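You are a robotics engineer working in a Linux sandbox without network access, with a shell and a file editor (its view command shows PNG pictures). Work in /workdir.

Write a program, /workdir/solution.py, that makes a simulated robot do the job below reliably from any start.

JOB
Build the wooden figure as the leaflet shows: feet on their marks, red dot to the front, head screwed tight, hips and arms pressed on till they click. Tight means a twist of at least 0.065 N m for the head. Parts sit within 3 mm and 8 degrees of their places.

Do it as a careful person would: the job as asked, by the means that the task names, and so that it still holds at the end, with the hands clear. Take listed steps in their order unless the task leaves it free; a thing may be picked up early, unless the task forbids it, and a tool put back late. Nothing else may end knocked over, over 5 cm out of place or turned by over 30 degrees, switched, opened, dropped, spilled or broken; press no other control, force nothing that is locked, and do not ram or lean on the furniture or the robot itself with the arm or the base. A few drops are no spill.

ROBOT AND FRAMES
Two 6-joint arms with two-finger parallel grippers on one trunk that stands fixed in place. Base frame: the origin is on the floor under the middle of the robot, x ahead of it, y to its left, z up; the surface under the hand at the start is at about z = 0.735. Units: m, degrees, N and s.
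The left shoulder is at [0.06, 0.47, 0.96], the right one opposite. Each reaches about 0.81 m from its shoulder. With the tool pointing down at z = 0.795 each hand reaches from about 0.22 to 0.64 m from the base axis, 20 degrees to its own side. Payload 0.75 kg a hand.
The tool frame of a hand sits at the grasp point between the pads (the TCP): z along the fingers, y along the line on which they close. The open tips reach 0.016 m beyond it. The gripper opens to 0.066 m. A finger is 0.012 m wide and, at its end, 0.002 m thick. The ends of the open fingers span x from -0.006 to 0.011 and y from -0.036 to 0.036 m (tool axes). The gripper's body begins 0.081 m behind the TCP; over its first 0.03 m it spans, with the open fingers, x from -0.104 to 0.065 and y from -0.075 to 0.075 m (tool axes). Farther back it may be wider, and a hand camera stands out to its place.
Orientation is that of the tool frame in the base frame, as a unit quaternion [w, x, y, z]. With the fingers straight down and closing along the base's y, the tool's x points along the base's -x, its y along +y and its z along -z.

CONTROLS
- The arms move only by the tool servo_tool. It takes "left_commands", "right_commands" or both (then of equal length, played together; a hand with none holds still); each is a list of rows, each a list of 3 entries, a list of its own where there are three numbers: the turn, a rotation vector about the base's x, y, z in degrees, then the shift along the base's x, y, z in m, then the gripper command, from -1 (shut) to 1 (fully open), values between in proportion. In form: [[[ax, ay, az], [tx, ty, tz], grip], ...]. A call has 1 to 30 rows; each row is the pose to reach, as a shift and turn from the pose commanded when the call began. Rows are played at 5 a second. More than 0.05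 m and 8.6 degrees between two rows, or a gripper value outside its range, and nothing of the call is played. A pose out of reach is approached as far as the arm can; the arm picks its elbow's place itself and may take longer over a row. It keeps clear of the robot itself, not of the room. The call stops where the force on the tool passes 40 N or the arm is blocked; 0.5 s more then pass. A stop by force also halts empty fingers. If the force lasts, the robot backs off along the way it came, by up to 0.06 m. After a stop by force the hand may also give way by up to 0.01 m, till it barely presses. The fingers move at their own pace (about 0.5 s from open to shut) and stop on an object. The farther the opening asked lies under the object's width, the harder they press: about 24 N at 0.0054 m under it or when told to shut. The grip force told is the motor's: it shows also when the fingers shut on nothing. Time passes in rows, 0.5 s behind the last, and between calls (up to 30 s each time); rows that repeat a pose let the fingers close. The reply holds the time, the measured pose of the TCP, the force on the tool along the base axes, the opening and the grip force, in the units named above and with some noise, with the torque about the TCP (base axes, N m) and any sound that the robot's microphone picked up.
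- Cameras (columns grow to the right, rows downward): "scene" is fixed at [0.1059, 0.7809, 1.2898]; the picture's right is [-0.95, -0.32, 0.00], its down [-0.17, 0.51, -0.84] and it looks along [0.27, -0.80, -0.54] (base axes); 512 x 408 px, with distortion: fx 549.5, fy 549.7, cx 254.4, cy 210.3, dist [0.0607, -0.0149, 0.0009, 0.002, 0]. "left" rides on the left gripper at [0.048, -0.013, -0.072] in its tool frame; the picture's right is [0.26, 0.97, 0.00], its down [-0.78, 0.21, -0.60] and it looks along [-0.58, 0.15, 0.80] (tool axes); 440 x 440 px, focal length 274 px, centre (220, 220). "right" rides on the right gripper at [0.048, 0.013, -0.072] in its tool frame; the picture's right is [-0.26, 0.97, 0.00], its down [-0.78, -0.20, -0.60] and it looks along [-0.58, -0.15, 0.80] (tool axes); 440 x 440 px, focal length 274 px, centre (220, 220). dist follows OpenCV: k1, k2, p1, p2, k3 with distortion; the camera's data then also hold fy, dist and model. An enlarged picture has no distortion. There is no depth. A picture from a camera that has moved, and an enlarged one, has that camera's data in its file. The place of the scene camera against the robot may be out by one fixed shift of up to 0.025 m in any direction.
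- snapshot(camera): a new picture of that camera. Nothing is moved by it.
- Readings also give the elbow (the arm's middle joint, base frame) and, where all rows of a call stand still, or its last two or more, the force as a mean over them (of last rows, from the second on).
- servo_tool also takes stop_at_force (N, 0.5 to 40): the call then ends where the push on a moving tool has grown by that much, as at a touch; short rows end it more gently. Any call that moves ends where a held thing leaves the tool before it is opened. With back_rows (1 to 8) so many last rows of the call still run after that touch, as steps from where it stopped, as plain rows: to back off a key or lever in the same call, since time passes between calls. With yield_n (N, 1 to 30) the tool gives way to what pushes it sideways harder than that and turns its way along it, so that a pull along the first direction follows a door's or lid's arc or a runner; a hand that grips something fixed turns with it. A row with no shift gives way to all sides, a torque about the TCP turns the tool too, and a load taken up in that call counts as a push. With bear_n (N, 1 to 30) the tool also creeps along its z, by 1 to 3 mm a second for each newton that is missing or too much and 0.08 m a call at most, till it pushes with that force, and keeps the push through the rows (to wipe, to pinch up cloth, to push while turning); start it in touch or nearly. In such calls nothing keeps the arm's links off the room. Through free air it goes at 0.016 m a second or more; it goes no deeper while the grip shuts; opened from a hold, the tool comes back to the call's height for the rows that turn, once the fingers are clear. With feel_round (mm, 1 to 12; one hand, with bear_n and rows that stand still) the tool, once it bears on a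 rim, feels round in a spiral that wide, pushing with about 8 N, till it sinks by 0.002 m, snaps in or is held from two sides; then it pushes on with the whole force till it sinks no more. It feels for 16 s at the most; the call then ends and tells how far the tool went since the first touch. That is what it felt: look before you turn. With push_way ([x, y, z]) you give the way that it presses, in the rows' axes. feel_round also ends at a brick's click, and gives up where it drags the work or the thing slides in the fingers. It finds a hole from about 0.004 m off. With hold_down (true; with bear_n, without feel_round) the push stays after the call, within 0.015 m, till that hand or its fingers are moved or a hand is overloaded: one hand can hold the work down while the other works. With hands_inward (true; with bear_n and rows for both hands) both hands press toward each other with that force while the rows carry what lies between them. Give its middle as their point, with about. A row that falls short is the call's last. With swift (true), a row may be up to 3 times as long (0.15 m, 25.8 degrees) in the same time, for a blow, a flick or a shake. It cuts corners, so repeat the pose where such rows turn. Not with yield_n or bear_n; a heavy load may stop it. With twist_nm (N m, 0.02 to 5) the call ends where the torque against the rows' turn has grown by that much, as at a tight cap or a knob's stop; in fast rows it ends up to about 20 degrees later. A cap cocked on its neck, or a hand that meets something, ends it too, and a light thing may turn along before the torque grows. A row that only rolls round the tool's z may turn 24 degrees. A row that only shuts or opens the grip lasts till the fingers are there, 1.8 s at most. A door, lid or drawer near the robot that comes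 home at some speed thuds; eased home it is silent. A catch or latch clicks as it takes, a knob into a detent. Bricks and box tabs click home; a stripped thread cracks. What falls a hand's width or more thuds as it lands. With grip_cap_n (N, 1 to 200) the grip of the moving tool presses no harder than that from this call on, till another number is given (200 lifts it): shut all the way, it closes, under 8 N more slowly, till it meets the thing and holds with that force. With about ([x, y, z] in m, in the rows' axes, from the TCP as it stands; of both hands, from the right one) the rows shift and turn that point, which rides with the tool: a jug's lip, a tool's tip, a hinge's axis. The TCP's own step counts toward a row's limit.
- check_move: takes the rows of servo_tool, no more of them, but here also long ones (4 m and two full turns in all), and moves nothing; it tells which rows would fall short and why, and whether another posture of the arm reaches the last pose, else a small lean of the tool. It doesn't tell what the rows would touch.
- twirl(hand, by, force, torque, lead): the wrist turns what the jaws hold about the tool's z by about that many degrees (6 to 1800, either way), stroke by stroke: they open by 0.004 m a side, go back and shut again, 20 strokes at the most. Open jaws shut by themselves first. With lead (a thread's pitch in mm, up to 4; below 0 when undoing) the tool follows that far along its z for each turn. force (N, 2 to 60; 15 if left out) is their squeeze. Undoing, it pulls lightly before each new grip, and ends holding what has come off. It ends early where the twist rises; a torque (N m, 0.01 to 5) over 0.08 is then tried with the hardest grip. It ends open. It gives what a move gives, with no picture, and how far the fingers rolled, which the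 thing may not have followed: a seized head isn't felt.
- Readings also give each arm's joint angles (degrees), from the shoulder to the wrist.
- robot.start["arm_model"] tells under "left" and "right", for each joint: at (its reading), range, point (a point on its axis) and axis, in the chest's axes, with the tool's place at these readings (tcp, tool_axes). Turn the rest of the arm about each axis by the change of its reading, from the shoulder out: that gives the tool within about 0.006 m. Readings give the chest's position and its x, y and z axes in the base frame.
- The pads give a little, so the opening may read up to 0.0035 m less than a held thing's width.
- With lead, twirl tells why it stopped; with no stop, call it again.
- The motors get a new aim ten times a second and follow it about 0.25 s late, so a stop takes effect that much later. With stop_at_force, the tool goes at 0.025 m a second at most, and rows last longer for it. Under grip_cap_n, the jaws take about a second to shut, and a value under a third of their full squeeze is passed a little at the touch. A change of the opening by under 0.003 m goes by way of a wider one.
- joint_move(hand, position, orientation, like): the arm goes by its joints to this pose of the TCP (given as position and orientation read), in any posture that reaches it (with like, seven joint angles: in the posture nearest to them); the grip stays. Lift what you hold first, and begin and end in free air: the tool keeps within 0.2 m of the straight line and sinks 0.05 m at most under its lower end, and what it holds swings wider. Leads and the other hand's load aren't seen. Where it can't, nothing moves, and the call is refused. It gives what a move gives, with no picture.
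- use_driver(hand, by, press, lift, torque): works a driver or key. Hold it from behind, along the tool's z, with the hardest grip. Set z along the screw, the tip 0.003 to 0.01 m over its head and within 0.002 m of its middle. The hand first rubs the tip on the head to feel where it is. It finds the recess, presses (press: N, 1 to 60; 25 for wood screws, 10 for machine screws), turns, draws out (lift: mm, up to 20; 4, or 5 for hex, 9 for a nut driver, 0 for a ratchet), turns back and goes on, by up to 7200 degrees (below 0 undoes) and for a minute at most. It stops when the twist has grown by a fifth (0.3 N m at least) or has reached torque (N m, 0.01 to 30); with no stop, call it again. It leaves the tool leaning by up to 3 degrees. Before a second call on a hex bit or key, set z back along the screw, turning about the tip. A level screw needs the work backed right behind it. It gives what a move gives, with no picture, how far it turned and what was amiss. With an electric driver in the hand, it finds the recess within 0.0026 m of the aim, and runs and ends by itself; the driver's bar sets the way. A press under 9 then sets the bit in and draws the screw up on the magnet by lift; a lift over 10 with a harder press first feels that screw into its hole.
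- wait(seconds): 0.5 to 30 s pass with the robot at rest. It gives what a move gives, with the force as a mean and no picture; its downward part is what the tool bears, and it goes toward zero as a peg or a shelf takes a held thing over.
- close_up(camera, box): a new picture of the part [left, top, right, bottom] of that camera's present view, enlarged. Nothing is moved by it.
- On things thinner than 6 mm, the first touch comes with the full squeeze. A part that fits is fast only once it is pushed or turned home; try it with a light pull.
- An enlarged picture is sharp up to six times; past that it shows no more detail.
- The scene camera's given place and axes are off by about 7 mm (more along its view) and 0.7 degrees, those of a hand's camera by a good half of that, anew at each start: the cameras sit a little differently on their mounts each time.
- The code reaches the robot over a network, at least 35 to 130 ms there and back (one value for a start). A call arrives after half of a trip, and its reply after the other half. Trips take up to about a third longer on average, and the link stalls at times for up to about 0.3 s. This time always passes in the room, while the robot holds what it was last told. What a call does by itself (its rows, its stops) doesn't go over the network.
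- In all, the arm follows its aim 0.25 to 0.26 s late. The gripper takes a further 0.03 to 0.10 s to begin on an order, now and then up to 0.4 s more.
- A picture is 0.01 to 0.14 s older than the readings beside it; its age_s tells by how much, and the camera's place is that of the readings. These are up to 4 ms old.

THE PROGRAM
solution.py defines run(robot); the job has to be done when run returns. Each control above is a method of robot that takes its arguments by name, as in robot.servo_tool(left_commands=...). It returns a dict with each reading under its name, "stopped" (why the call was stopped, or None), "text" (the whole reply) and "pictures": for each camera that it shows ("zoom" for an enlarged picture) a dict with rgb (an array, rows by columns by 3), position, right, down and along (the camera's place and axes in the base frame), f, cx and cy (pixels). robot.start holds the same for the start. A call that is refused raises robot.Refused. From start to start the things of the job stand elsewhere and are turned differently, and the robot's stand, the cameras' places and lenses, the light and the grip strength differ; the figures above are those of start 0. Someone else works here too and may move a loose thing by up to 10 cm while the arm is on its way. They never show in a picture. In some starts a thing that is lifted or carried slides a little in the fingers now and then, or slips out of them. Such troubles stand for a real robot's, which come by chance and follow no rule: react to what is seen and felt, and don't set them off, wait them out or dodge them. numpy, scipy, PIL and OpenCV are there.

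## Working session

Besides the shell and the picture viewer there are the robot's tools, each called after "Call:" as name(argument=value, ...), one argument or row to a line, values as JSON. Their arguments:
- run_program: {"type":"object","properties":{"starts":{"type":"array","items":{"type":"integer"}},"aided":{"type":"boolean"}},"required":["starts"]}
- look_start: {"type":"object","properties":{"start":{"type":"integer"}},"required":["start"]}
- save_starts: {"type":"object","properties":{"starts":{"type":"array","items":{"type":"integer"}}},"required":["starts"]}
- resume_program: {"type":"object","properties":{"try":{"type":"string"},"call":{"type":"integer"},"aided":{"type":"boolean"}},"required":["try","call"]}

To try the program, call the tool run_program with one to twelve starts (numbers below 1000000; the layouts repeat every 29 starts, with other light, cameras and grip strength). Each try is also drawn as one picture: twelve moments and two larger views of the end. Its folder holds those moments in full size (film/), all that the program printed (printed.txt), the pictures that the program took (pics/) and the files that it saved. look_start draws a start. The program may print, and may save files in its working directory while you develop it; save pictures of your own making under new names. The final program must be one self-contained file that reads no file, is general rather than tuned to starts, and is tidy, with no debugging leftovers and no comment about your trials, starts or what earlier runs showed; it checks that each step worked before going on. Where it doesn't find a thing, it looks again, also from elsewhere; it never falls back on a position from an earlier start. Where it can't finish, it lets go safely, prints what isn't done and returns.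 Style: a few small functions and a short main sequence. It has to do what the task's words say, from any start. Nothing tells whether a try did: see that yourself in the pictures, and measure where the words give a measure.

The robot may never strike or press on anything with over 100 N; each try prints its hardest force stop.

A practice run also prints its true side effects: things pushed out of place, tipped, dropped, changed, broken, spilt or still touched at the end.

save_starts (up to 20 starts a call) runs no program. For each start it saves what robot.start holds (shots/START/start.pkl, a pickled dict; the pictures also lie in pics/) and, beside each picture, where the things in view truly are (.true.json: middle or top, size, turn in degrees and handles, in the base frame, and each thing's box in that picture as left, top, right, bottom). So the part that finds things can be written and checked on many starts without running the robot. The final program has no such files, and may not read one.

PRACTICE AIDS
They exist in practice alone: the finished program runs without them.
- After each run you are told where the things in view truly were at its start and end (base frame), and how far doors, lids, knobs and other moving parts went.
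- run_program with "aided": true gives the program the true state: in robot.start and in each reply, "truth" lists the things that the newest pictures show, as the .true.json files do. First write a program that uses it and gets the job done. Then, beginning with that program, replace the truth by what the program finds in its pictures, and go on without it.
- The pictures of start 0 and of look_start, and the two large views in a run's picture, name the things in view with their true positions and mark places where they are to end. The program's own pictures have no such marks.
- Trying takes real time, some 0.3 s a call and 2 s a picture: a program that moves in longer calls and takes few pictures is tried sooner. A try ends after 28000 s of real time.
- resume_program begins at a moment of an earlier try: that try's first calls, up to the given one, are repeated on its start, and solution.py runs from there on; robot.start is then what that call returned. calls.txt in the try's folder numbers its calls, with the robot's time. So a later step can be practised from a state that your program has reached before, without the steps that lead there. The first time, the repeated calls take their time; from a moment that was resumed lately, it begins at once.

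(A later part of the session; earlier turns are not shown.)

Call:
run_program(
  starts=[1009,1010,1011,1012,1013,1014,1015,1016],
  aided=false,
)

```text
start 1009: the program ran to its end; ended at 1132 s after 854 calls; force stops 0; side effects: none; picture: runs/038_start1009/film.png
truly, at the start (base frame, m): figure base middle [0.38, -0.018, 0.807], turned -88.0 degrees; shin with foot middle [0.254, -0.13, 0.763], turned -22.0 degrees; thigh middle [0.416, 0.2, 0.763], turned -64.0 degrees; shin with foot middle [0.54, -0.078, 0.763], turned 37.0 degrees; thigh middle [0.285, 0.009, 0.763], turned 63.0 degrees; waist ball middle [0.474, -0.087, 0.742], turned -92.0 degrees; chest piece middle [0.504, -0.25, 0.768], turned 80.0 degrees; neck middle [0.26, 0.093, 0.74], turned 174.0 degrees; hips with spine middle [0.547, 0.045, 0.786], turned 15.0 degrees; head middle [0.443, -0.264, 0.764], turned 102.0 degrees; hanging arm middle [0.34, 0.142, 0.742], turned 167.0 degrees; waving arm middle [0.334, -0.192, 0.742], turned -115.0 degrees; leg parts board middle [0.46, 0.135, 0.751], turned -90.0 degrees; trunk parts board middle [0.466, -0.2, 0.749], turned -91.0 degrees; leaflet middle [0.689, -0.055, 0.868], turned -90.0 degrees; yellow t-shirt middle [0.452, 0.369, 0.761], its own corners (two of the hem, then the upper outer ends) [[0.47, 0.361, 0.736], [0.436, 0.42, 0.736], [0.414, 0.456, 0.74], [0.518, 0.296, 0.736]], the middle of its top edge [0.452, 0.484, 0.736], 24% lying open
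truly, at the end (base frame, m): figure base middle [0.347, -0.045, 0.807], turned -90.0 degrees; shin with foot middle [0.338, -0.032, 0.783], turned -88.0 degrees; thigh middle [0.348, -0.058, 0.839], turned -66.0 degrees; shin with foot middle [0.338, -0.058, 0.783], turned -90.0 degrees; thigh middle [0.347, -0.032, 0.839], turned 98.0 degrees; waist ball middle [0.347, -0.045, 0.902], turned -78.0 degrees; chest piece middle [0.347, -0.045, 0.93], turned -89.0 degrees; neck middle [0.347, -0.045, 0.957], turned -142.0 degrees; hips with spine middle [0.347, -0.045, 0.919], turned 90.0 degrees; head middle [0.347, -0.045, 0.979], turned -58.0 degrees; hanging arm middle [0.346, 0.003, 0.899], turned -88.0 degrees; waving arm middle [0.348, -0.116, 0.965], turned -89.0 degrees; yellow t-shirt middle [0.452, 0.369, 0.761], its own corners (two of the hem, then the upper outer ends) [[0.47, 0.361, 0.736], [0.436, 0.42, 0.736], [0.414, 0.456, 0.74], [0.518, 0.296, 0.736]], the middle of its top edge [0.452, 0.484, 0.736], 24% lying open; trunk parts board middle [0.466, -0.2, 0.749], turned -91.0 degrees; leg parts board middle [0.46, 0.135, 0.751], turned -90.0 degrees
Setback: the shin has slipped in the fingers
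The figure is built.

start 1010: the program ran to its end; ended at 1053 s after 798 calls; force stops 0; side effects: none; picture: runs/038_start1010/film.png
truly, at the start (base frame, m): figure base middle [0.31, -0.02, 0.807], turned -174.0 degrees; shin with foot middle [0.468, 0.031, 0.763], turned 12.0 degrees; thigh middle [0.489, -0.064, 0.763], turned 93.0 degrees; shin with foot middle [0.413, 0.028, 0.763], turned -74.0 degrees; thigh middle [0.442, 0.238, 0.763], turned -14.0 degrees; waist ball middle [0.539, 0.029, 0.742], turned -117.0 degrees; chest piece middle [0.547, -0.198, 0.756], turned -100.0 degrees; neck middle [0.44, -0.047, 0.74], turned 177.0 degrees; hips with spine middle [0.449, -0.207, 0.798], turned -99.0 degrees; head middle [0.424, -0.236, 0.764], turned -90.0 degrees; hanging arm middle [0.347, 0.148, 0.742], turned 176.0 degrees; waving arm middle [0.31, -0.158, 0.742], turned -123.0 degrees; leg parts board middle [0.46, 0.135, 0.751], turned -90.0 degrees; trunk parts board middle [0.46, -0.186, 0.749], turned -90.0 degrees; leaflet middle [0.694, -0.059, 0.868], turned -92.0 degrees; yellow t-shirt middle [0.452, 0.369, 0.761], its own corners (two of the hem, then the upper outer ends) [[0.47, 0.361, 0.736], [0.436, 0.419, 0.736], [0.414, 0.456, 0.74], [0.519, 0.296, 0.736]], the middle of its top edge [0.452, 0.484, 0.736], 24% lying open
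truly, at the end (base frame, m): figure base middle [0.321, -0.029, 0.807], turned -88.0 degrees; shin with foot middle [0.314, -0.043, 0.783], turned -87.0 degrees; thigh middle [0.322, -0.042, 0.839], turned 90.0 degrees; shin with foot middle [0.312, -0.017, 0.783], turned -85.0 degrees; thigh middle [0.321, -0.016, 0.839], turned 10.0 degrees; waist ball middle [0.321, -0.029, 0.902], turned -162.0 degrees; chest piece middle [0.322, -0.03, 0.93], turned -88.0 degrees; neck middle [0.322, -0.03, 0.957], turned 150.0 degrees; hips with spine middle [0.321, -0.029, 0.919], turned -89.0 degrees; head middle [0.321, -0.029, 0.979], turned 101.0 degrees; hanging arm middle [0.319, 0.018, 0.899], turned -85.0 degrees; waving arm middle [0.324, -0.1, 0.965], turned -88.0 degrees; yellow t-shirt middle [0.452, 0.369, 0.761], its own corners (two of the hem, then the upper outer ends) [[0.47, 0.361, 0.736], [0.436, 0.419, 0.736], [0.414, 0.456, 0.74], [0.519, 0.296, 0.736]], the middle of its top edge [0.452, 0.484, 0.736], 24% lying open; trunk parts board middle [0.459, -0.186, 0.749], turned -90.0 degrees
The figure is built.

start 1011: the program ran to its end; ended at 1466 s after 1029 calls; force stops 0; side effects: none; picture: runs/038_start1011/film.png
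truly, at the start (base frame, m): figure base middle [0.361, 0.029, 0.807], turned -1.0 degrees; shin with foot middle [0.481, 0.095, 0.763], turned -84.0 degrees; thigh middle [0.551, 0.209, 0.763], turned -17.0 degrees; shin with foot middle [0.47, 0.047, 0.763], turned 27.0 degrees; thigh middle [0.47, 0.153, 0.775], turned 60.0 degrees; waist ball middle [0.237, -0.017, 0.742], turned -94.0 degrees; chest piece middle [0.525, -0.07, 0.768], turned -36.0 degrees; neck middle [0.554, -0.215, 0.74], turned -178.0 degrees; hips with spine middle [0.359, -0.22, 0.786], turned 133.0 degrees; head middle [0.434, -0.143, 0.764], turned 46.0 degrees; hanging arm middle [0.314, 0.199, 0.742], turned -151.0 degrees; waving arm middle [0.302, -0.108, 0.742], turned -113.0 degrees; trunk parts board middle [0.46, -0.137, 0.749], turned -90.0 degrees; leaflet middle [0.7, -0.005, 0.868], turned -90.0 degrees; leg parts board middle [0.453, 0.195, 0.751], turned -85.0 degrees
truly, at the end (base frame, m): figure base middle [0.329, 0.011, 0.807], turned -92.0 degrees; shin with foot middle [0.321, 0.024, 0.783], turned -91.0 degrees; thigh middle [0.328, -0.002, 0.839], turned -84.0 degrees; shin with foot middle [0.32, -0.002, 0.783], turned -91.0 degrees; thigh middle [0.329, 0.024, 0.839], turned 43.0 degrees; waist ball middle [0.329, 0.011, 0.902], turned -178.0 degrees; chest piece middle [0.329, 0.011, 0.93], turned -90.0 degrees; neck middle [0.329, 0.011, 0.957], turned -123.0 degrees; hips with spine middle [0.329, 0.011, 0.919], turned 89.0 degrees; head middle [0.329, 0.011, 0.979], turned -11.0 degrees; hanging arm middle [0.329, 0.059, 0.899], turned -87.0 degrees; waving arm middle [0.329, -0.06, 0.965], turned -89.0 degrees; yellow t-shirt middle [0.452, 0.419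, 0.761], its own corners (two of the hem, then the upper outer ends) [[0.47, 0.411, 0.736], [0.436, 0.469, 0.736], [0.414, 0.506, 0.74], [0.519, 0.346, 0.736]], the middle of its top edge [0.452, 0.534, 0.736], 24% lying open; leg parts board middle [0.453, 0.197, 0.751], turned -87.0 degrees; trunk parts board middle [0.46, -0.137, 0.749], turned -90.0 degrees
Setback: the base does not rest as it was put down
Setback: the base has been moved
The figure is built.

start 1012: the program ran to its end; ended at 1256 s after 904 calls; force stops 0; side effects: none; picture: runs/038_start1012/film.png
truly, at the start (base frame, m): figure base middle [0.381, 0.089, 0.807], turned -84.0 degrees; shin with foot middle [0.453, 0.319, 0.763], turned -173.0 degrees; thigh middle [0.528, 0.097, 0.763], turned 157.0 degrees; shin with foot middle [0.25, -0.02, 0.763], turned 41.0 degrees; thigh middle [0.57, 0.325, 0.763], turned 35.0 degrees; waist ball middle [0.435, -0.095, 0.754], turned 81.0 degrees; chest piece middle [0.521, -0.03, 0.768], turned -67.0 degrees; neck middle [0.254, -0.115, 0.74], turned 119.0 degrees; hips with spine middle [0.526, -0.18, 0.786], turned -5.0 degrees; head middle [0.438, -0.155, 0.764], turned 21.0 degrees; hanging arm middle [0.309, 0.249, 0.742], turned -158.0 degrees; waving arm middle [0.326, -0.072, 0.742], turned -93.0 degrees; leg parts board middle [0.46, 0.235, 0.751], turned -90.0 degrees; trunk parts board middle [0.46, -0.087, 0.749], turned -90.0 degrees; leaflet middle [0.677, 0.071, 0.868], turned -93.0 degrees; yellow t-shirt middle [0.452, 0.469, 0.761], its own corners (two of the hem, then the upper outer ends) [[0.47, 0.461, 0.736], [0.436, 0.519, 0.736], [0.414, 0.556, 0.74], [0.519, 0.396, 0.736]], the middle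 of its top edge [0.452, 0.584, 0.736], 24% lying open
truly, at the end (base frame, m): figure base middle [0.384, 0.082, 0.807], turned -84.0 degrees; shin with foot middle [0.377, 0.069, 0.783], turned -86.0 degrees; thigh middle [0.385, 0.069, 0.839], turned 120.0 degrees; shin with foot middle [0.374, 0.094, 0.783], turned -83.0 degrees; thigh middle [0.382, 0.095, 0.839], turned -34.0 degrees; waist ball middle [0.383, 0.082, 0.902], turned 179.0 degrees; chest piece middle [0.384, 0.083, 0.93], turned -84.0 degrees; neck middle [0.383, 0.083, 0.957], turned 75.0 degrees; hips with spine middle [0.384, 0.082, 0.919], turned 95.0 degrees; head middle [0.384, 0.082, 0.979], turned -3.0 degrees; hanging arm middle [0.379, 0.13, 0.899], turned -86.0 degrees; waving arm middle [0.391, 0.012, 0.965], turned -83.0 degrees; yellow t-shirt middle [0.452, 0.469, 0.761], its own corners (two of the hem, then the upper outer ends) [[0.47, 0.461, 0.736], [0.436, 0.519, 0.736], [0.414, 0.556, 0.74], [0.519, 0.396, 0.736]], the middle of its top edge [0.452, 0.584, 0.736], 24% lying open; leg parts board middle [0.46, 0.235, 0.751], turned -90.0 degrees
Setback: the shin is not in the fingers as it should be
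The figure is built.

start 1013: the program ran to its end; ended at 1680 s after 1078 calls; force stops 0; side effects: none; picture: runs/038_start1013/film.png
truly, at the start (base frame, m): figure base middle [0.473, 0.089, 0.807], turned -178.0 degrees; shin with foot middle [0.51, 0.333, 0.763], turned 123.0 degrees; thigh middle [0.258, 0.192, 0.763], turned 91.0 degrees; shin with foot middle [0.3, 0.062, 0.763], turned 37.0 degrees; thigh middle [0.574, 0.307, 0.763], turned -2.0 degrees; waist ball middle [0.251, -0.117, 0.742], turned 66.0 degrees; chest piece middle [0.527, -0.048, 0.768], turned 58.0 degrees; neck middle [0.463, -0.129, 0.752], turned -49.0 degrees; hips with spine middle [0.527, -0.144, 0.798], turned -117.0 degrees; head middle [0.411, -0.123, 0.764], turned -87.0 degrees; hanging arm middle [0.322, 0.18, 0.742], turned 174.0 degrees; waving arm middle [0.329, -0.075, 0.742], turned -125.0 degrees; trunk parts board middle [0.46, -0.087, 0.749], turned -90.0 degrees; leg parts board middle [0.46, 0.235, 0.751], turned -90.0 degrees; leaflet middle [0.683, 0.041, 0.868], turned -88.0 degrees
truly, at the end (base frame, m): figure base middle [0.313, 0.057, 0.807], turned -88.0 degrees; shin with foot middle [0.304, 0.07, 0.783], turned -87.0 degrees; thigh middle [0.313, 0.07, 0.839], turned -35.0 degrees; shin with foot middle [0.305, 0.045, 0.783], turned -88.0 degrees; thigh middle [0.313, 0.044, 0.839], turned -65.0 degrees; waist ball middle [0.313, 0.057, 0.902], turned 8.0 degrees; chest piece middle [0.313, 0.057, 0.93], turned -88.0 degrees; neck middle [0.313, 0.058, 0.957], turned -37.0 degrees; hips with spine middle [0.313, 0.057, 0.919], turned -86.0 degrees; head middle [0.313, 0.057, 0.979], turned 104.0 degrees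; hanging arm middle [0.311, 0.105, 0.899], turned -89.0 degrees; waving arm middle [0.329, -0.075, 0.742], turned -125.0 degrees; yellow t-shirt middle [0.452, 0.469, 0.761], its own corners (two of the hem, then the upper outer ends) [[0.47, 0.461, 0.736], [0.436, 0.519, 0.736], [0.414, 0.556, 0.74], [0.519, 0.396, 0.736]], the middle of its top edge [0.452, 0.584, 0.736], 24% lying open; leg parts board middle [0.46, 0.235, 0.751], turned -90.0 degrees
Setback: there is no way to bring the hanging arm to the figure
Setback: there is no way to bring the hanging arm to the figure
Setback: there is no way to bring the hanging arm to the figure
Setback: there is no way to bring the hanging arm to the figure
Setback: there is no way to bring the hanging arm to the figure
Setback: there is no way to bring the hanging arm to the figure
Setback: there is no way to bring the hanging arm to the figure
Setback: there is no way to bring the hanging arm to the figure
Not done: hanging arm, waving arm

start 1014: the program ran to its end; ended at 1057 s after 763 calls; force stops 0; side effects: none; picture: runs/038_start1014/film.png
truly, at the start (base frame, m): figure base middle [0.365, -0.027, 0.807], turned -87.0 degrees; shin with foot middle [0.248, 0.104, 0.763], turned 115.0 degrees; thigh middle [0.319, 0.215, 0.763], turned 8.0 degrees; shin with foot middle [0.545, -0.017, 0.763], turned 21.0 degrees; thigh middle [0.406, 0.131, 0.775], turned -179.0 degrees; waist ball middle [0.412, -0.284, 0.742], turned -56.0 degrees; chest piece middle [0.5, -0.125, 0.768], turned -21.0 degrees; neck middle [0.465, -0.039, 0.74], turned 119.0 degrees; hips with spine middle [0.557, -0.242, 0.786], turned 63.0 degrees; head middle [0.424, -0.237, 0.764], turned -90.0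 degrees; hanging arm middle [0.335, 0.132, 0.742], turned -171.0 degrees; waving arm middle [0.297, -0.192, 0.742], turned -126.0 degrees; trunk parts board middle [0.46, -0.187, 0.749], turned -90.0 degrees; leg parts board middle [0.455, 0.124, 0.751], turned -98.0 degrees; leaflet middle [0.689, -0.055, 0.868], turned -90.0 degrees
truly, at the end (base frame, m): figure base middle [0.319, -0.036, 0.807], turned -87.0 degrees; shin with foot middle [0.309, -0.023, 0.783], turned -90.0 degrees; thigh middle [0.318, -0.023, 0.839], turned -102.0 degrees; shin with foot middle [0.31, -0.049, 0.783], turned -89.0 degrees; thigh middle [0.319, -0.049, 0.839], turned 114.0 degrees; waist ball middle [0.319, -0.035, 0.902], turned 105.0 degrees; chest piece middle [0.318, -0.036, 0.93], turned -89.0 degrees; neck middle [0.318, -0.036, 0.957], turned 157.0 degrees; hips with spine middle [0.319, -0.036, 0.919], turned 92.0 degrees; head middle [0.319, -0.036, 0.979], turned 180.0 degrees; hanging arm middle [0.317, 0.012, 0.899], turned -85.0 degrees; waving arm middle [0.321, -0.107, 0.965], turned -87.0 degrees; yellow t-shirt middle [0.452, 0.369, 0.761], its own corners (two of the hem, then the upper outer ends) [[0.47, 0.361, 0.736], [0.436, 0.42, 0.736], [0.414, 0.456, 0.74], [0.518, 0.296, 0.736]], the middle of its top edge [0.452, 0.484, 0.736], 24% lying open; trunk parts board middle [0.46, -0.187, 0.749], turned -90.0 degrees
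The figure is built.

start 1015: the program ran to its end; ended at 1034 s after 778 calls; force stops 0; side effects: none; picture: runs/038_start1015/film.png
truly, at the start (base frame, m): figure base middle [0.326, 0.131, 0.807], turned -83.0 degrees; shin with foot middle [0.509, 0.153, 0.763], turned -77.0 degrees; thigh middle [0.514, 0.248, 0.763], turned -67.0 degrees; shin with foot middle [0.318, 0.376, 0.763], turned -110.0 degrees; thigh middle [0.516, 0.373, 0.763], turned -170.0 degrees; waist ball middle [0.201, 0.212, 0.742], turned 123.0 degrees; chest piece middle [0.435, 0.061, 0.756], turned 104.0 degrees; neck middle [0.278, -0.106, 0.74], turned 76.0 degrees; hips with spine middle [0.537, -0.024, 0.774], turned 94.0 degrees; head middle [0.374, -0.087, 0.764], turned -90.0 degrees; hanging arm middle [0.294, 0.271, 0.742], turned -175.0 degrees; waving arm middle [0.247, -0.027, 0.742], turned -138.0 degrees; trunk parts board middle [0.41, -0.037, 0.749], turned -90.0 degrees; leg parts board middle [0.41, 0.285, 0.751], turned -90.0 degrees; yellow t-shirt middle [0.402, 0.519, 0.761], its own corners (two of the hem, then the upper outer ends) [[0.42, 0.511, 0.736], [0.386, 0.57, 0.736], [0.364, 0.606, 0.74], [0.469, 0.446, 0.736]], the middle of its top edge [0.402, 0.634, 0.736], 24% lying open; leaflet middle [0.642, 0.127, 0.868], turned -90.0 degrees
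truly, at the end (base frame, m): figure base middle [0.302, 0.082, 0.807], turned -92.0 degrees; shin with foot middle [0.292, 0.07, 0.783], turned -91.0 degrees; thigh middle [0.301, 0.069, 0.839], turned -143.0 degrees; shin with foot middle [0.293, 0.095, 0.783], turned -90.0 degrees; thigh middle [0.302, 0.095, 0.839], turned 171.0 degrees; waist ball middle [0.302, 0.082, 0.902], turned -141.0 degrees; chest piece middle [0.302, 0.082, 0.93], turned -92.0 degrees; neck middle [0.301, 0.082, 0.957], turned 36.0 degrees; hips with spine middle [0.302, 0.082, 0.919], turned 87.0 degrees; head middle [0.302, 0.082, 0.979], turned -60.0 degrees; hanging arm middle [0.302, 0.13, 0.899], turned -87.0 degrees; waving arm middle [0.302, 0.011, 0.965], turned -88.0 degrees; leg parts board middle [0.41, 0.285, 0.751], turned -90.0 degrees; yellow t-shirt middle [0.402, 0.519, 0.761], its own corners (two of the hem, then the upper outer ends) [[0.42, 0.511, 0.736], [0.386, 0.57, 0.736], [0.364, 0.606, 0.74], [0.469, 0.446, 0.736]], the middle of its top edge [0.402, 0.634, 0.736], 24% lying open
The figure is built.

start 1016: the program ran to its end; ended at 1100 s after 777 calls; force stops 0; side effects: none; picture: runs/038_start1016/film.png
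truly, at the start (base frame, m): figure base middle [0.361, 0.087, 0.807], turned -90.0 degrees; shin with foot middle [0.25, 0.01, 0.763], turned 39.0 degrees; thigh middle [0.498, 0.183, 0.744], turned -170.0 degrees; shin with foot middle [0.5, 0.044, 0.763], turned -58.0 degrees; thigh middle [0.244, 0.182, 0.763], turned 180.0 degrees; waist ball middle [0.515, -0.192, 0.742], turned 179.0 degrees; chest piece middle [0.463, -0.043, 0.768], turned 158.0 degrees; neck middle [0.465, 0.09, 0.74], turned -36.0 degrees; hips with spine middle [0.456, -0.18, 0.786], turned 180.0 degrees; head middle [0.424, -0.137, 0.764], turned -90.0 degrees; hanging arm middle [0.325, 0.236, 0.742], turned -158.0 degrees; waving arm middle [0.333, -0.082, 0.742], turned -96.0 degrees; trunk parts board middle [0.46, -0.087, 0.749], turned -90.0 degrees; leg parts board middle [0.46, 0.266, 0.751], turned -99.0 degrees; leaflet middle [0.679, 0.087, 0.868], turned -86.0 degrees
truly, at the end (base frame, m): figure base middle [0.362, 0.082, 0.807], turned -90.0 degrees; shin with foot middle [0.353, 0.095, 0.783], turned -89.0 degrees; thigh middle [0.361, 0.069, 0.839], turned -157.0 degrees; shin with foot middle [0.353, 0.069, 0.783], turned -90.0 degrees; thigh middle [0.362, 0.095, 0.839], turned 68.0 degrees; waist ball middle [0.362, 0.082, 0.902], turned 169.0 degrees; chest piece middle [0.362, 0.082, 0.93], turned -90.0 degrees; neck middle [0.363, 0.082, 0.957], turned -45.0 degrees; hips with spine middle [0.362, 0.082, 0.919], turned -90.0 degrees; head middle [0.362, 0.082, 0.979], turned -92.0 degrees; hanging arm middle [0.362, 0.13, 0.899], turned -86.0 degrees; waving arm middle [0.362, 0.011, 0.965], turned -89.0 degrees; yellow t-shirt middle [0.452, 0.469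, 0.761], its own corners (two of the hem, then the upper outer ends) [[0.47, 0.461, 0.736], [0.436, 0.52, 0.736], [0.414, 0.556, 0.74], [0.518, 0.396, 0.736]], the middle of its top edge [0.452, 0.584, 0.736], 24% lying open; leg parts board middle [0.46, 0.267, 0.751], turned -99.0 degrees
Setback: the left hand was stopped: stopped in row 3 (left hand): the held thing left the tool; the commanded pose is now the measured one
The figure is built.
```

```bash
cd /workdir && cat runs/038_start1013/printed.txt && ls runs/038_start1013 && ls runs/038_start1013/pics | tail -60 && cat tmp/lg.py | head -40
```

```text
Setback: there is no way to bring the hanging arm to the figure
Setback: there is no way to bring the hanging arm to the figure
Setback: there is no way to bring the hanging arm to the figure
Setback: there is no way to bring the hanging arm to the figure
Setback: there is no way to bring the hanging arm to the figure
Setback: there is no way to bring the hanging arm to the figure
Setback: there is no way to bring the hanging arm to the figure
Setback: there is no way to bring the hanging arm to the figure
Not done: hanging arm, waving arm
calls.txt
film
film.png
pics
printed.txt
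solution.py
938_zoom.json
938_zoom.png
939_zoom.json
939_zoom.png
942_left.json
942_left.png
944_left.json
944_left.png
946_left.json
946_left.png
948_left.json
948_left.png
952_left.json
952_left.png
955_right.json
955_right.png
958_right.json
958_right.png
960_right.json
960_right.png
962_right.json
962_right.png
964_right.json
964_right.png
966_right.json
966_right.png
968_zoom.json
968_zoom.png
970_zoom.json
970_zoom.png
971_zoom.json
971_zoom.png
973_zoom.json
973_zoom.png
974_zoom.json
974_zoom.png
976_zoom.json
976_zoom.png
977_zoom.json
977_zoom.png
979_zoom.json
979_zoom.png
980_zoom.json
980_zoom.png
983_zoom.json
983_zoom.png
984_zoom.json
984_zoom.png
987_left.json
987_left.png
990_left.json
990_left.png
992_left.json
992_left.png
994_left.json
994_left.png
996_left.json
996_left.png
999_right.json
999_right.png
import sys,re
d,a,b=sys.argv[1],int(sys.argv[2]),int(sys.argv[3]);pat=sys.argv[4] if len(sys.argv)>4 else '.';w=int(sys.argv[5]) if len(sys.argv)>5 else 200
for l in open(f'/workdir/runs/{d}/log.txt'):
    m=re.match(r'\[(\d+) (\d+)s cpu\d+\] (.*)',l)
    if not m: continue
    if a<=int(m[1])<=b and re.search(pat,m[3]): print(m[1],re.sub(r'\s+',' ',m[3].replace("'build', ",'').replace('the commanded pose is now the measured one',''))[:w])
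```

View /workdir/runs/038_start1013/film.png

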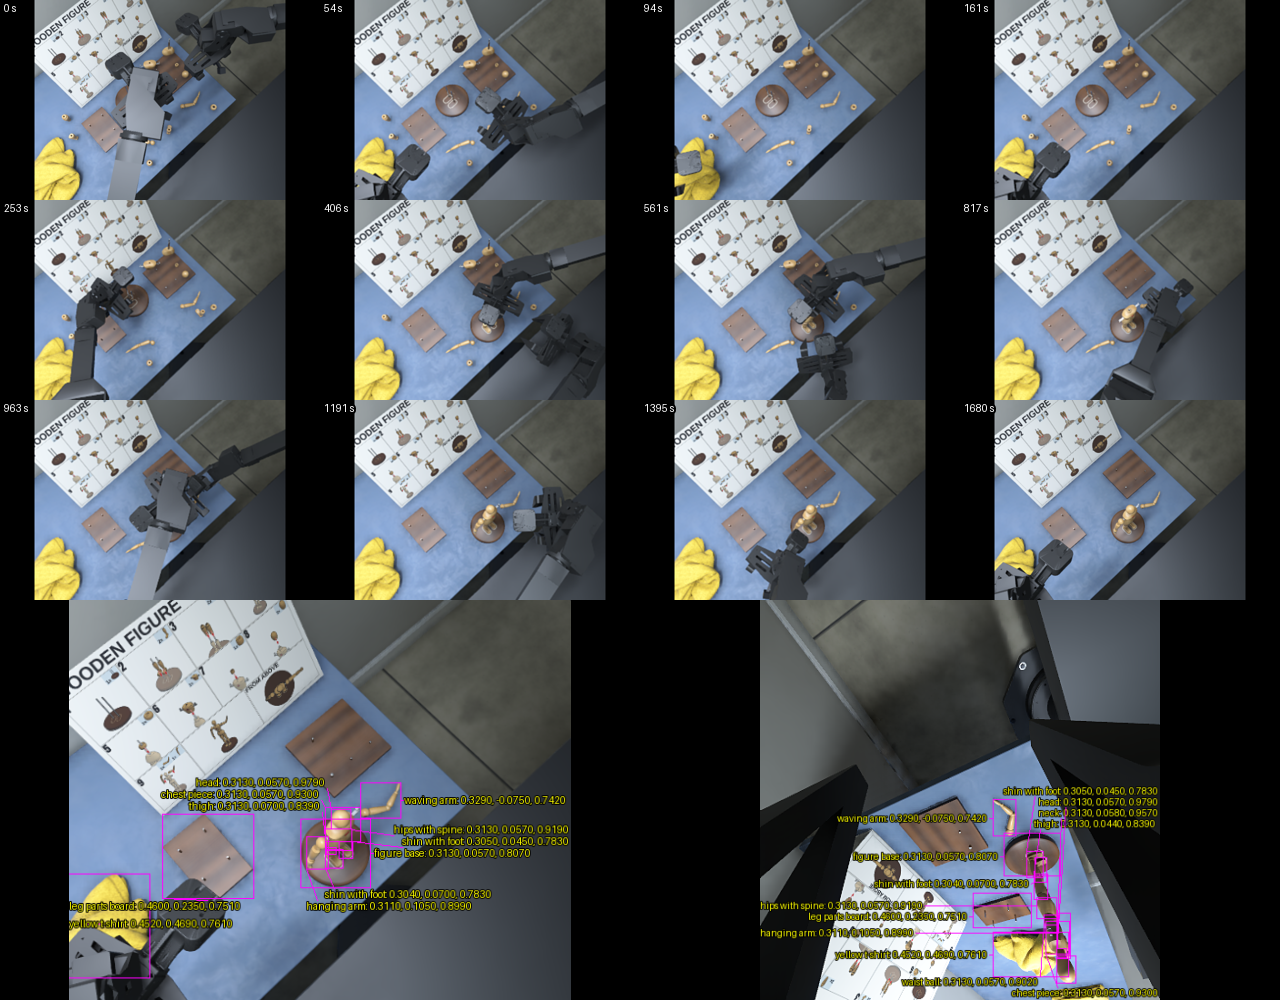

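```bash
cd /workdir && ls -la src && grep -n "no way to bring" src/*.py
```

```text
total 148
drwxr-xr-x  2 agent agent  4096 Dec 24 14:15 .
drwxr-xr-x 11 agent agent  4096 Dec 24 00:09 ..
-rw-r--r--  1 agent agent  4817 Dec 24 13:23 a_geometry.py
-rw-r--r--  1 agent agent  6592 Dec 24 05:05 b_shapes.py
-rw-r--r--  1 agent agent 12789 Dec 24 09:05 c_vision.py
-rw-r--r--  1 agent agent  8248 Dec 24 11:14 d_hand.py
-rw-r--r--  1 agent agent 13611 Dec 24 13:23 e_world.py
-rw-r--r--  1 agent agent  9305 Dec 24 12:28 f_calibrate.py
-rw-r--r--  1 agent agent  6053 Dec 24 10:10 g_survey.py
-rw-r--r--  1 agent agent 13110 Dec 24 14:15 g_xidentify.py
-rw-r--r--  1 agent agent 18184 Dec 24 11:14 h_plan.py
-rw-r--r--  1 agent agent 19434 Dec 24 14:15 i_handle.py
-rw-r--r--  1 agent agent  3362 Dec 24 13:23 j_main.py
src/i_handle.py:167:    raise Trouble(f"there is no way to bring the {step.name} to the figure")
```

```bash
cd /workdir && cat src/j_main.py src/i_handle.py
```

```text
# ---------------------------------------------------------------- the job

def put_on(world, fitting):
    """Brings the part in the hand to its seat, makes it fast there, and lets go."""
    hand, name = fitting.hand, fitting.step.name
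    set_opening(world, hand.other, FULL_OPENING)
    if world.holds(name, fitting.thing.pose):
        fitting.watch()
    else:
        fitting.engage()
    if name == "head":
        screw_on(world, hand)
    else:
        fitting.lower(0.003)
        fitting.follow()
        if name in CLICKING:
            fitting.press()
        else:
            fitting.lower(0.0 if name == "neck" else -0.004)
    let_go(hand)
    if name == "head":
        let_go(hand.other)


def recheck_first_foot(world, fitting):
    """Opens the other shin's step again, unless the fingers have passed that shin without turning it."""
    fitting.step = world.done[0]
    fitting.thing = world.reopen(fitting.step)
    if fitting.check(rad(4)):
        world.finish(fitting.thing)


def recheck_chest(world):
    """Opens the chest's step again if the work above it has turned it; once the head is tight, it is too late."""
    chest = frames_of(world.base, world.slack)["chest"]
    if abs(gap(world.base, chest)[2]) > rad(3.5):
        world.reopen(next(step for step in STEPS if step.name == "chest"))


def carry_out(world, hands, step):
    """Does one step of the leaflet, and sets the part right again till it passes the check."""
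    for leeway in {"chest": (3, 4, 6), "shin": (3.5, 4.5, 6)}.get(step.name, (5.5, 5.5, 6.5)):
        fitting = Fitting(world, fetch(world, hands, step), step)
        put_on(world, fitting)
        if fitting.check(rad(leeway)):
            break
    else:
        raise Trouble(f"the {step.name} does not sit in its place")
    world.clicks = fitting.hand.rig.clicks
    world.finish(fitting.thing)
    if len(world.done) == 2 and world.reopened < 3:
        recheck_first_foot(world, fitting)
    elif step.name == "neck":
        recheck_chest(world)


def clear_hands(world, hands):
    """Lets go of everything, and takes the hands out of the way."""
    empty_hands(world, hands)
    go_home(world, hands)


def build(world, hands):
    """Looks over the table and does all the steps that are left."""
    if world.base is None:
        calibrate(world, hands)
    else:
        clear_hands(world, hands)
        inspect(world, hands)
    survey(world, hands)
    if not world.done and not any(world.holds(thing.name, thing.pose) for thing in world.loose):
        shift_base(world, hands)
        if missing_parts(world):
            survey(world, hands)
    while world.todo:
        carry_out(world, hands, world.todo[0])


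def keep_trying(task, world, hands):
    """Repeats a task after each setback till it is through, or till too many come without a step getting done."""
    world.setbacks = 0
    while world.setbacks < 8:
        try:
            return task(world, hands)
        except (Trouble, ValueError, IndexError, cv2.error) as trouble:
            print("Setback:", trouble)
            world.setbacks += 1


def run(robot):
    hands, world = Rig(robot).hands, World()
    keep_trying(build, world, hands)
    keep_trying(clear_hands, world, hands)
    left = [step.name for step in world.todo]
    print("Not done: " + ", ".join(left) if left else "The figure is built.")


# ---------------------------------------------------------------- picking parts up and putting them on

TIGHT = 0.125
FREE_FALL = {"shin": 0.009, "thigh": 0.025, "waist": 0.025, "chest": 0.009, "neck": 0.011}
COARSE, FINE = [0.008, 0.006, 0.004, 0.003, 0.002], [0.003, 0.002, 0.0012, 0.0007, 0.0005]


def turns_of(name):
    """Turns about its upright axis that leave a part as it is."""
    return spin(2, rad(ALL_ROUND if name in ROUND else [0, 180] if name == "hips" else [0]))


def refind(world, hand, thing, reaches):
    """Corrects the pose of a loose part from a close look; tells how much of its outline was found."""
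    view = hand.look(thing.middle, 0.022 + norm(thing.skin - thing.middle, axis=1).max())
    tilt, height = (0.04, 0.002) if hand.other.held else (0.008, 0.0007)
    return refine(world, [view], thing, [tilt, tilt, 0.06, 0.004, 0.004, height], reaches)


def grasp(world, plan):
    """Closes the fingers on a part, after closer and closer looks at it."""
    hand, thing, world.handled = plan.hand, plan.thing, plan.thing
    set_opening(world, hand, plan.width + SPARE)
    travel(world, hand, backed(thing.pose @ plan.grasp, APPROACH), 0.003)
    if refind(world, hand, thing, COARSE + FINE[2:]) < 0.36 and not hand.other.held:
        raise Trouble(f"the {thing.name} is not where it was")
    hand.settle(backed(thing.pose @ plan.grasp, 0.018), 0.002, 2)
    refind(world, hand, thing, FINE)
    hand.line(backed(thing.pose @ plan.grasp, 0.002), 0.008)
    hand.settle(thing.pose @ plan.grasp, 0.001)
    hand.open_to(0)
    if not max(plan.width - 0.0045, 0.0012) < hand.opening < plan.width + 0.003:
        raise Trouble(f"the fingers did not get hold of the {thing.name}")
    hand.held, hand.hold = thing, inv(hand.tool) @ thing.pose @ plan.grasp @ inv(plan.held)
    hand.hold[1, 3] = inv(plan.held)[1, 3]


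def pick(world, plan):
    """Takes a part, lifts it unless it is on the figure, and passes it on if so planned; gives the last plan."""
    hand, thing = plan.hand, plan.thing
    travel_home(world, hand.other)
    grasp(world, plan)
    if not world.holds(thing.name, thing.pose):
        lifted = raised(hand.tool, 0.03)
        hand.line(lifted, 0.008)
        hand.settle(lifted, 0.006)
    if plan.then:
        travel(world, hand, plan.goal @ inv(hand.hold), 0.002)
        origin, thing.pose = thing.pose, hand.tool @ hand.hold
        try:
            grasp(world, plan.then)
            let_go(hand)
            travel_home(world, hand)
        finally:
            thing.pose = origin
    return plan.then or plan


def let_go(hand):
    if hand.held:
        hand.held.pose, hand.held = hand.tool @ hand.hold, None
    hand.open_to(hand.opening + 0.009)
    hand.line(backed(hand.tool, 0.045))


def set_down(world, hand, goal):
    """Puts the held thing on the table at the goal pose."""
    thing, tool = hand.held, goal @ inv(hand.hold)
    travel(world, hand, raised(tool, 0.02), 0.002)
    hand.settle(raised(tool, 0.004), 0.0015, 2)
    hand.line(raised(tool, -0.002 if thing.name == "base" else 0), 0.003)
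    let_go(hand)
    thing.pose = placed(goal, np.r_[thing.pose[:2, 3], goal[2, 3]])


def put_away(world, hand):
    """Sets the held thing down where it came from or at a free spot; failing that, right below the hand."""
    with suppress(Trouble):
        travel_home(world, hand.other)
    thing = hand.held
    goals = np.concatenate([thing.pose[None]] + (resting_poses(world, thing) if thing.name != "base" else []))
    score = place_merit(world, hand, thing, goals @ inv(hand.hold), np.full(len(goals), hand.opening + 0.003), 0.01)
    for goal in goals[np.argsort(0.02 * np.arange(len(goals)) - score - goals[:, 2, 2])[:3]]:
        with suppress(Trouble):
            hand.line(raised(hand.tool, 0.012))
            set_down(world, hand, goal)
        if not hand.held:
            return
    load = apply(hand.tool, np.vstack([load_of(thing, hand.hold), BALLS[:, :3]]))
    drops = np.arange(0, 0.4, 0.002)
    blocked = world.room([thing]).distance(load - drops[:, None, None] * UP).min(1) < 0.002
    with suppress(Trouble):
        hand.line(raised(hand.tool, -drops[blocked.argmax()]), 0.004, touching=True)
    let_go(hand)


def empty_hands(world, hands):
    """Lets go safely of whatever the hands hold."""
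    for hand in sorted(hands, key=lambda hand: hand.held is not None):
        if hand.held and hand.opening > 0.0015 and not world.holds(hand.held.name, hand.tool @ hand.hold):
            put_away(world, hand)
        elif hand.held or hand.grip == -1:
            let_go(hand)


def move_over(world, plans):
    """Carries out the best of the plans to put a thing elsewhere on the table; tells whether there was one."""
    plan = best_of(world, plans)
    if plan:
        pick(world, plan)
        set_down(world, plan.hand, plan.goal)
        if refind(world, plan.hand, plan.thing, COARSE + FINE[2:]) < 0.42:
            raise Trouble(f"the {plan.thing.name} does not rest as it was put down")
    return plan is not None


def shift_base(world, hands):
    """Takes the bare base by its rods and sets it where both hands work well, facing the robot."""
    base, parts, ground = Thing("base", world.base), world.loose, world.ground
    world.base, world.loose = None, parts + [base]
    try:
        site = base_site(world, base)
        if norm(site - base.pose[:3, 3]) > 0:
            way = np.linspace(site, base.pose[:3, 3], 8, endpoint=False)
            world.ground = np.where(cKDTree(way[:, :2]).query(MAP[..., :2])[0] < 0.095, np.nan, ground)
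            for part in itertools.compress(parts, in_the_way(parts, way).any(1)):
                move_over(world, relay_plans(world, hands, part, partial(standing_plans, world, hands)))
        rim = cKDTree(base.skin)
        for _ in range(3):
            if not move_over(world, base_plans(world, hands, base, site)):
                break
            parts = [part for part in parts if rim.query(part.skin)[0].min() > 0.004]
    finally:
        with suppress(Trouble):
            empty_hands(world, hands)
        world.base, world.loose, world.ground = settled(base.pose), parts, ground


def make_way(world, hands, thing):
    """Moves the nearest of a part's neighbours elsewhere; tells whether one could be moved."""
    others = sorted(world.loose, key=lambda other: norm(other.middle - thing.middle))[1:]
    return any(move_over(world, relay_plans(world, hands, other, partial(standing_plans, world, hands)))
               for other in others if norm(other.middle - thing.middle) < 0.17)


def fetch(world, hands, step):
    """Takes a part with a grasp that serves for the step: at once, from the other hand, or after moving things over."""
    things = [thing for thing in world.loose if thing.name == step.name]
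    if not things:
        raise Trouble(f"the {step.name} is nowhere to be seen")
    placed_on = [thing for thing in things if world.holds(thing.name, thing.pose)]
    goals = world.seat(step) @ turns_of(step.name)
    if placed_on:
        things, goals = placed_on, goals[[norm(turn_of(goals @ inv(placed_on[0].pose)), axis=1).argmin()]]
    direct, handed = (partial(planner, world, hands, goals=goals, step=step) for planner in (plans_for, handover_plans))
    for _ in range(5):
        for planner in [direct] if placed_on else [direct, handed]:
            plan = best_of(world, [plan for thing in things for plan in planner(thing)])
            if plan:
                return pick(world, plan)
        moved = not placed_on and any(move_over(world, relay_plans(world, hands, thing, onward))
                                      for onward in (direct, partial(standing_plans, world, hands)) for thing in things)
        if not moved and not (world.setbacks and make_way(world, hands, things[0])):
            break
    raise Trouble(f"there is no way to bring the {step.name} to the figure")


class Fitting:
    """Puts the part in one hand onto the figure, while the other hand's camera watches from the side."""

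    def __init__(self, world, plan, step):
        self.world, self.hand, self.thing, self.step = world, plan.hand, plan.thing, step
        self.turn, self.slide = inv(world.seat(step)) @ plan.goal, step.slide / 1000
        self.bias, self.post, self.views = np.zeros(6), None, []
        self.shunned = [step.place[0] * world.base[:3, 0]] if step.name.endswith("arm") else []

    def tool_at(self, height):
        """The tool pose that holds the part in line, at a height above its seat."""
        return self.world.seat(self.step) @ shift(0, 0, height) @ self.turn @ inv(self.hand.hold)

    def miss(self):
        """Where the part is, as a turn and shift from its seat in the seat's axes."""
        return gap(self.turn, inv(self.world.seat(self.step)) @ self.hand.tool @ self.hand.hold)

    def measure(self, windows, reaches, yaw_spread=0.02):
        """Fits part and figure to pictures of the windows (hand, point, radius); gives the share found of each."""
        world, hand = self.world, self.hand
        self.views = views = [looker.look(point, radius) for looker, point, radius in windows]
        part, pivot = hand.tool @ hand.hold, shift(*windows[0][1])
        around = [(BACKGROUND[thing.name], thing.pose) for thing in world.loose if thing is not self.thing]

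        def base(x):
            return nudge(pivot, x[:6]) @ inv(pivot) @ world.base

        def scene(x):
            things = [(self.thing.shape, nudge(part, x[6:12]))] + world.bodies(base(x), x[18:]) + around
            return [view.bodies(things, nudge(view.camera, x[12:18] * (looker is not hand)))
                    for view, (looker, _, _) in zip(views, windows)]

        spread = np.r_[0.004, 0.004, yaw_spread, 0.003, 0.003, 0.002, np.repeat([0.05, 0.002, 0.004, 0.002], 3), SLACK]
        result = fit(views, scene, spread, reaches, np.r_[np.zeros(12), self.bias, world.slack])
        world.base, world.slack = base(result.x), result.x[18:]
        hand.hold, self.bias = inv(hand.tool) @ nudge(part, result.x[6:12]), result.x[12:18]
        for view in views[1:]:
            view.camera = nudge(view.camera, self.bias)
        if self.thing.name in ROUND:
            self.turn = spin(2, heading((inv(world.seat(self.step)) @ hand.tool @ hand.hold)[:, 0]))
        support = np.array(result.support)
        return share(support[:, 0]), share(support[:, 1:2 + len(world.done)].reshape(-1, 2))

    def close_look(self, reaches=FINE):
        hand, name = self.hand, self.thing.name
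        point = (hand.tool @ hand.hold)[:3, 3] + (-0.005 if name.endswith("arm") else 0.008) * UP
        windows = [(looker, point, 0.035 if name in ("neck", "waist") else 0.05) for looker in (hand, hand.other)]
        if name.endswith("arm"):
            windows = [(hand, point - 0.025 * UP, 0.07), (hand.other, point, 0.025),
                       (hand.other, apply(self.world.base, 0.18 * UP), 0.07)]
        return self.measure(windows, reaches, 0.02 if self.step.support == "base" else 0.002)

    def faces_front(self):
        """Whether the last pictures show the part's toe or red dot where it is taken to be; if not, notes where."""
        part, turn = Thing(self.thing.name, self.hand.tool @ self.hand.hold), 0.0
        if part.name == "shin":
            others = [thing for thing in self.world.figure + self.world.loose if thing is not self.thing]
            turn = toe_turn(self.views, part, others)
        elif part.name == "chest" and dot_balance(self.views, part) < -0.6:
            turn = np.pi
        if abs(turn) < rad(12):
            return True
        self.hand.hold = self.hand.hold @ spin(2, turn)
        return False

    def look_at_marks(self):
        """Takes the base's turn from its marks alone, since the parts on it have play."""
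        world = self.world
        marks, parts = apply(world.base, np.array([0, 0.009, 0])), world.background()[1:]
        views = [looker.look(marks, 0.04) for looker in (self.hand, self.hand.other)]

        def scene(x):
            things = [(SHAPES["base"][:2], world.base @ spin(2, x[0]))] + parts
            return shifted_scene(views, things, x[1:])

        result = fit(views, scene, [0.03] + [0.002] * 4, FINE)
        if share([support[0] for support in result.support]) > 0.5:
            world.base = world.base @ spin(2, result.x[0])

    def watch(self):
        """Brings the other hand to a new post, and takes the measure of the figure and the part."""
        world, hand, seated = self.world, self.hand, self.tool_at(0)
        passes = np.array([hand.tool, self.tool_at(self.slide / 2), seated, backed(seated, 0.045)])
        tip = min(world.tip(self.step), (hand.tool @ hand.hold)[:3, 3], key=lambda point: point[2])
        self.post = observer_post(world, hand, passes, tip, self.shunned)
        self.shunned.append((self.post @ hand.other.mount)[:3, 3] - tip)
        travel(world, hand.other, self.post, 0.01)
        centre = (world.tip(self.step) + world.base[:3, 3]) / 2
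        windows = [(looker, centre + 0.01 * UP, 0.07 + 0.7 * (centre[2] - DISC)) for looker in (hand, hand.other)]
        if self.measure(windows, COARSE)[1] < 0.3:
            raise Trouble("the figure is not where it should be")
        if self.step.support != "base":
            self.look_at_marks()
        found, _ = self.close_look()
        if not self.faces_front() or found < 0.3:
            raise Trouble(f"the {self.thing.name} is not in the fingers as it should be")

    def follow(self):
        """Takes a close look; a part that is no longer in the fingers as it was is lifted clear of the tip."""
        if self.close_look()[0] < 0.3 and self.close_look(COARSE + FINE[2:])[0] < 0.4:
            self.hand.line(raised(self.hand.tool, self.slide + 0.016 - self.miss()[5]), 0.006)
            raise Trouble(f"the {self.thing.name} has slipped in the fingers")

    def probe(self, offset):
        """Lowers the part, so many mm off along the watching camera's line of sight; tells whether the tip went in."""
        hand, aside = self.hand, shift(*unit(self.shunned[-1] * [1, 1, 0]) * offset / 1000)
        self.follow()
        hand.settle(aside @ self.tool_at(self.slide + 0.003), 0.0008, 3)
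        hand.line(aside @ self.tool_at(self.slide - 0.007), 0.003, touching=True)
        self.follow()
        depth, off_line = self.slide - self.miss()[5], norm(self.miss()[3:5])
        if depth > 0.0015 and off_line < (0.0024 if depth < 0.004 else 0.004):
            return True
        hand.line(raised(hand.tool, max(0.007, depth + 0.004)))
        return False

    def engage(self):
        """Brings the part over the tip and onto it; after a few misses it is watched from elsewhere."""
        confirm_base(self.world, self.hand.other)
        for offsets in ((0, 0, 1.3, -1.3), (0, 0, -1.3, 1.3), (0, 1.3, -1.3, 2.3, -2.3)):
            travel(self.world, self.hand, self.tool_at(self.slide + 0.016), 0.003)
            self.watch()
            self.hand.settle(self.tool_at(self.slide + 0.006), 0.0015, 2)
            if any(map(self.probe, offsets)):
                return
        raise Trouble(f"the {self.thing.name} does not go on")

    def lower(self, height):
        """Slides the part down to a height above its seat, in stages.

        Where it sticks, it is lined up anew and pushed a little farther; a loose-fitting part that keeps sticking
        is left to slide the last bit by itself.
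        """
        jams = 0
        while jams < 10:
            stage = max(self.miss()[5] - 0.025, height)
            self.hand.line(self.tool_at(stage - 0.002 * min(jams, 4)), 0.006, touching=True)
            if self.miss()[5] > max(stage, 0) + 0.005:
                self.hand.line(self.tool_at(self.miss()[5] + 0.003))
                self.follow()
                self.hand.settle(self.tool_at(self.miss()[5]), 0.0008, 2)
                jams += 1
                if jams > 1 and self.miss()[5] < FREE_FALL.get(self.thing.name, -np.inf):
                    return
            elif stage == height:
                return
        raise Trouble(f"the {self.thing.name} does not slide down")

    def press(self):
        """Pushes the part down harder and harder, keeping it in line, till it has clicked."""
        lead = np.zeros(6)
        for depth in np.arange(0.003, 0.04, 0.004):
            self.hand.line(nudge(self.tool_at(-depth), lead), 0.004, touching=True)
            if self.hand.rig.clicks > self.world.clicks:
                return self.hand.line(self.tool_at(0))
            lead[:5] += 0.7 * gap(self.hand.tool, self.tool_at(0))[:5]
        raise Trouble(f"the {self.thing.name} does not click")

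    def check(self, leeway):
        """Looks whether the part, now let go, sits in its place and is turned by no more than the leeway."""
        travel(self.world, self.hand.other, self.post, 0.01)
        if self.thing.name in FREE_FALL:
            self.thing.pose = turned_like(self.world.seat(self.step), self.thing.pose)
        self.hand.hold = inv(self.hand.tool) @ self.thing.pose
        found, _ = self.close_look(COARSE[2:3] + FINE)
        self.thing.pose, miss = self.hand.tool @ self.hand.hold, self.miss()
        if found < 0.3 or not self.world.holds(self.thing.name, self.thing.pose) or not self.faces_front():
            raise Trouble(f"the {self.thing.name} is not on the figure as it should be")
        return norm(miss[3:]) < 0.0028 and abs(miss[2]) < leeway


def swept_by(hand):
    """Joint angles that the last joint passes in a whole stroke."""
    return np.c_[np.tile(hand.q[:5], (12, 1)), rad(np.arange(-165, 180, 30))]


def steady(world, hand):
    """Takes hold of the figure by its hips, clear of the other hand's strokes."""
    hips, grasps = world.figure[5], grasps_of("hips", "steady")
    room = Room([world.room().tree.data, arm_skin(hand.other, swept_by(hand.other), 0.04)])
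    tools = hips.pose @ grasps.tool
    paths = np.stack([backed(tools, back) for back in (0, 0.02, APPROACH + 0.01)], 1)
    score = merit(hand, room, paths, grasps.width + SPARE) - grasps.penalty - abs(lean_of(tools) - 70) / 60
    if score.max() == -np.inf:
        raise Trouble("the hips cannot be held")
    grasp, width = grasps.tool[score.argmax()], grasps.width[score.argmax()]
    set_opening(world, hand, width + SPARE)
    travel(world, hand, backed(hips.pose @ grasp, APPROACH + 0.01), 0.003)
    hand.line(backed(hips.pose @ grasp, 0.002), 0.008)
    hand.settle(hips.pose @ grasp, 0.001)
    hand.open_to(0)
    if abs(hand.opening - width) > 0.006:
        raise Trouble("the fingers did not get hold of the hips")


def screw_on(world, hand):
    """Turns the head in long strokes till a fresh grip can no longer turn it with the tightening twist."""
    grip, width = raised(hand.tool, -0.003), hand.opening
    steady(world, hand.other)
    proving = False
    for _ in range(16):
        angle, step = (rad(40), 4) if proving else (rad(160) - hand.q[5], 18)
        firm = "torque" in (hand.roll(angle, step, twist_nm=TIGHT)["stopped"] or "")
        if firm and proving:
            return
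        proving = firm
        hand.open_to(width + 0.013)
        hand.roll(rad(-150) - hand.q[5], 23)
        hand.settle(turned_like(grip, hand.tool), 0.0025, 2)
        hand.open_to(0)
        if abs(hand.opening - width) > 0.004:
            raise Trouble("the head is not between the fingers")
    raise Trouble("the head does not get tight")
```

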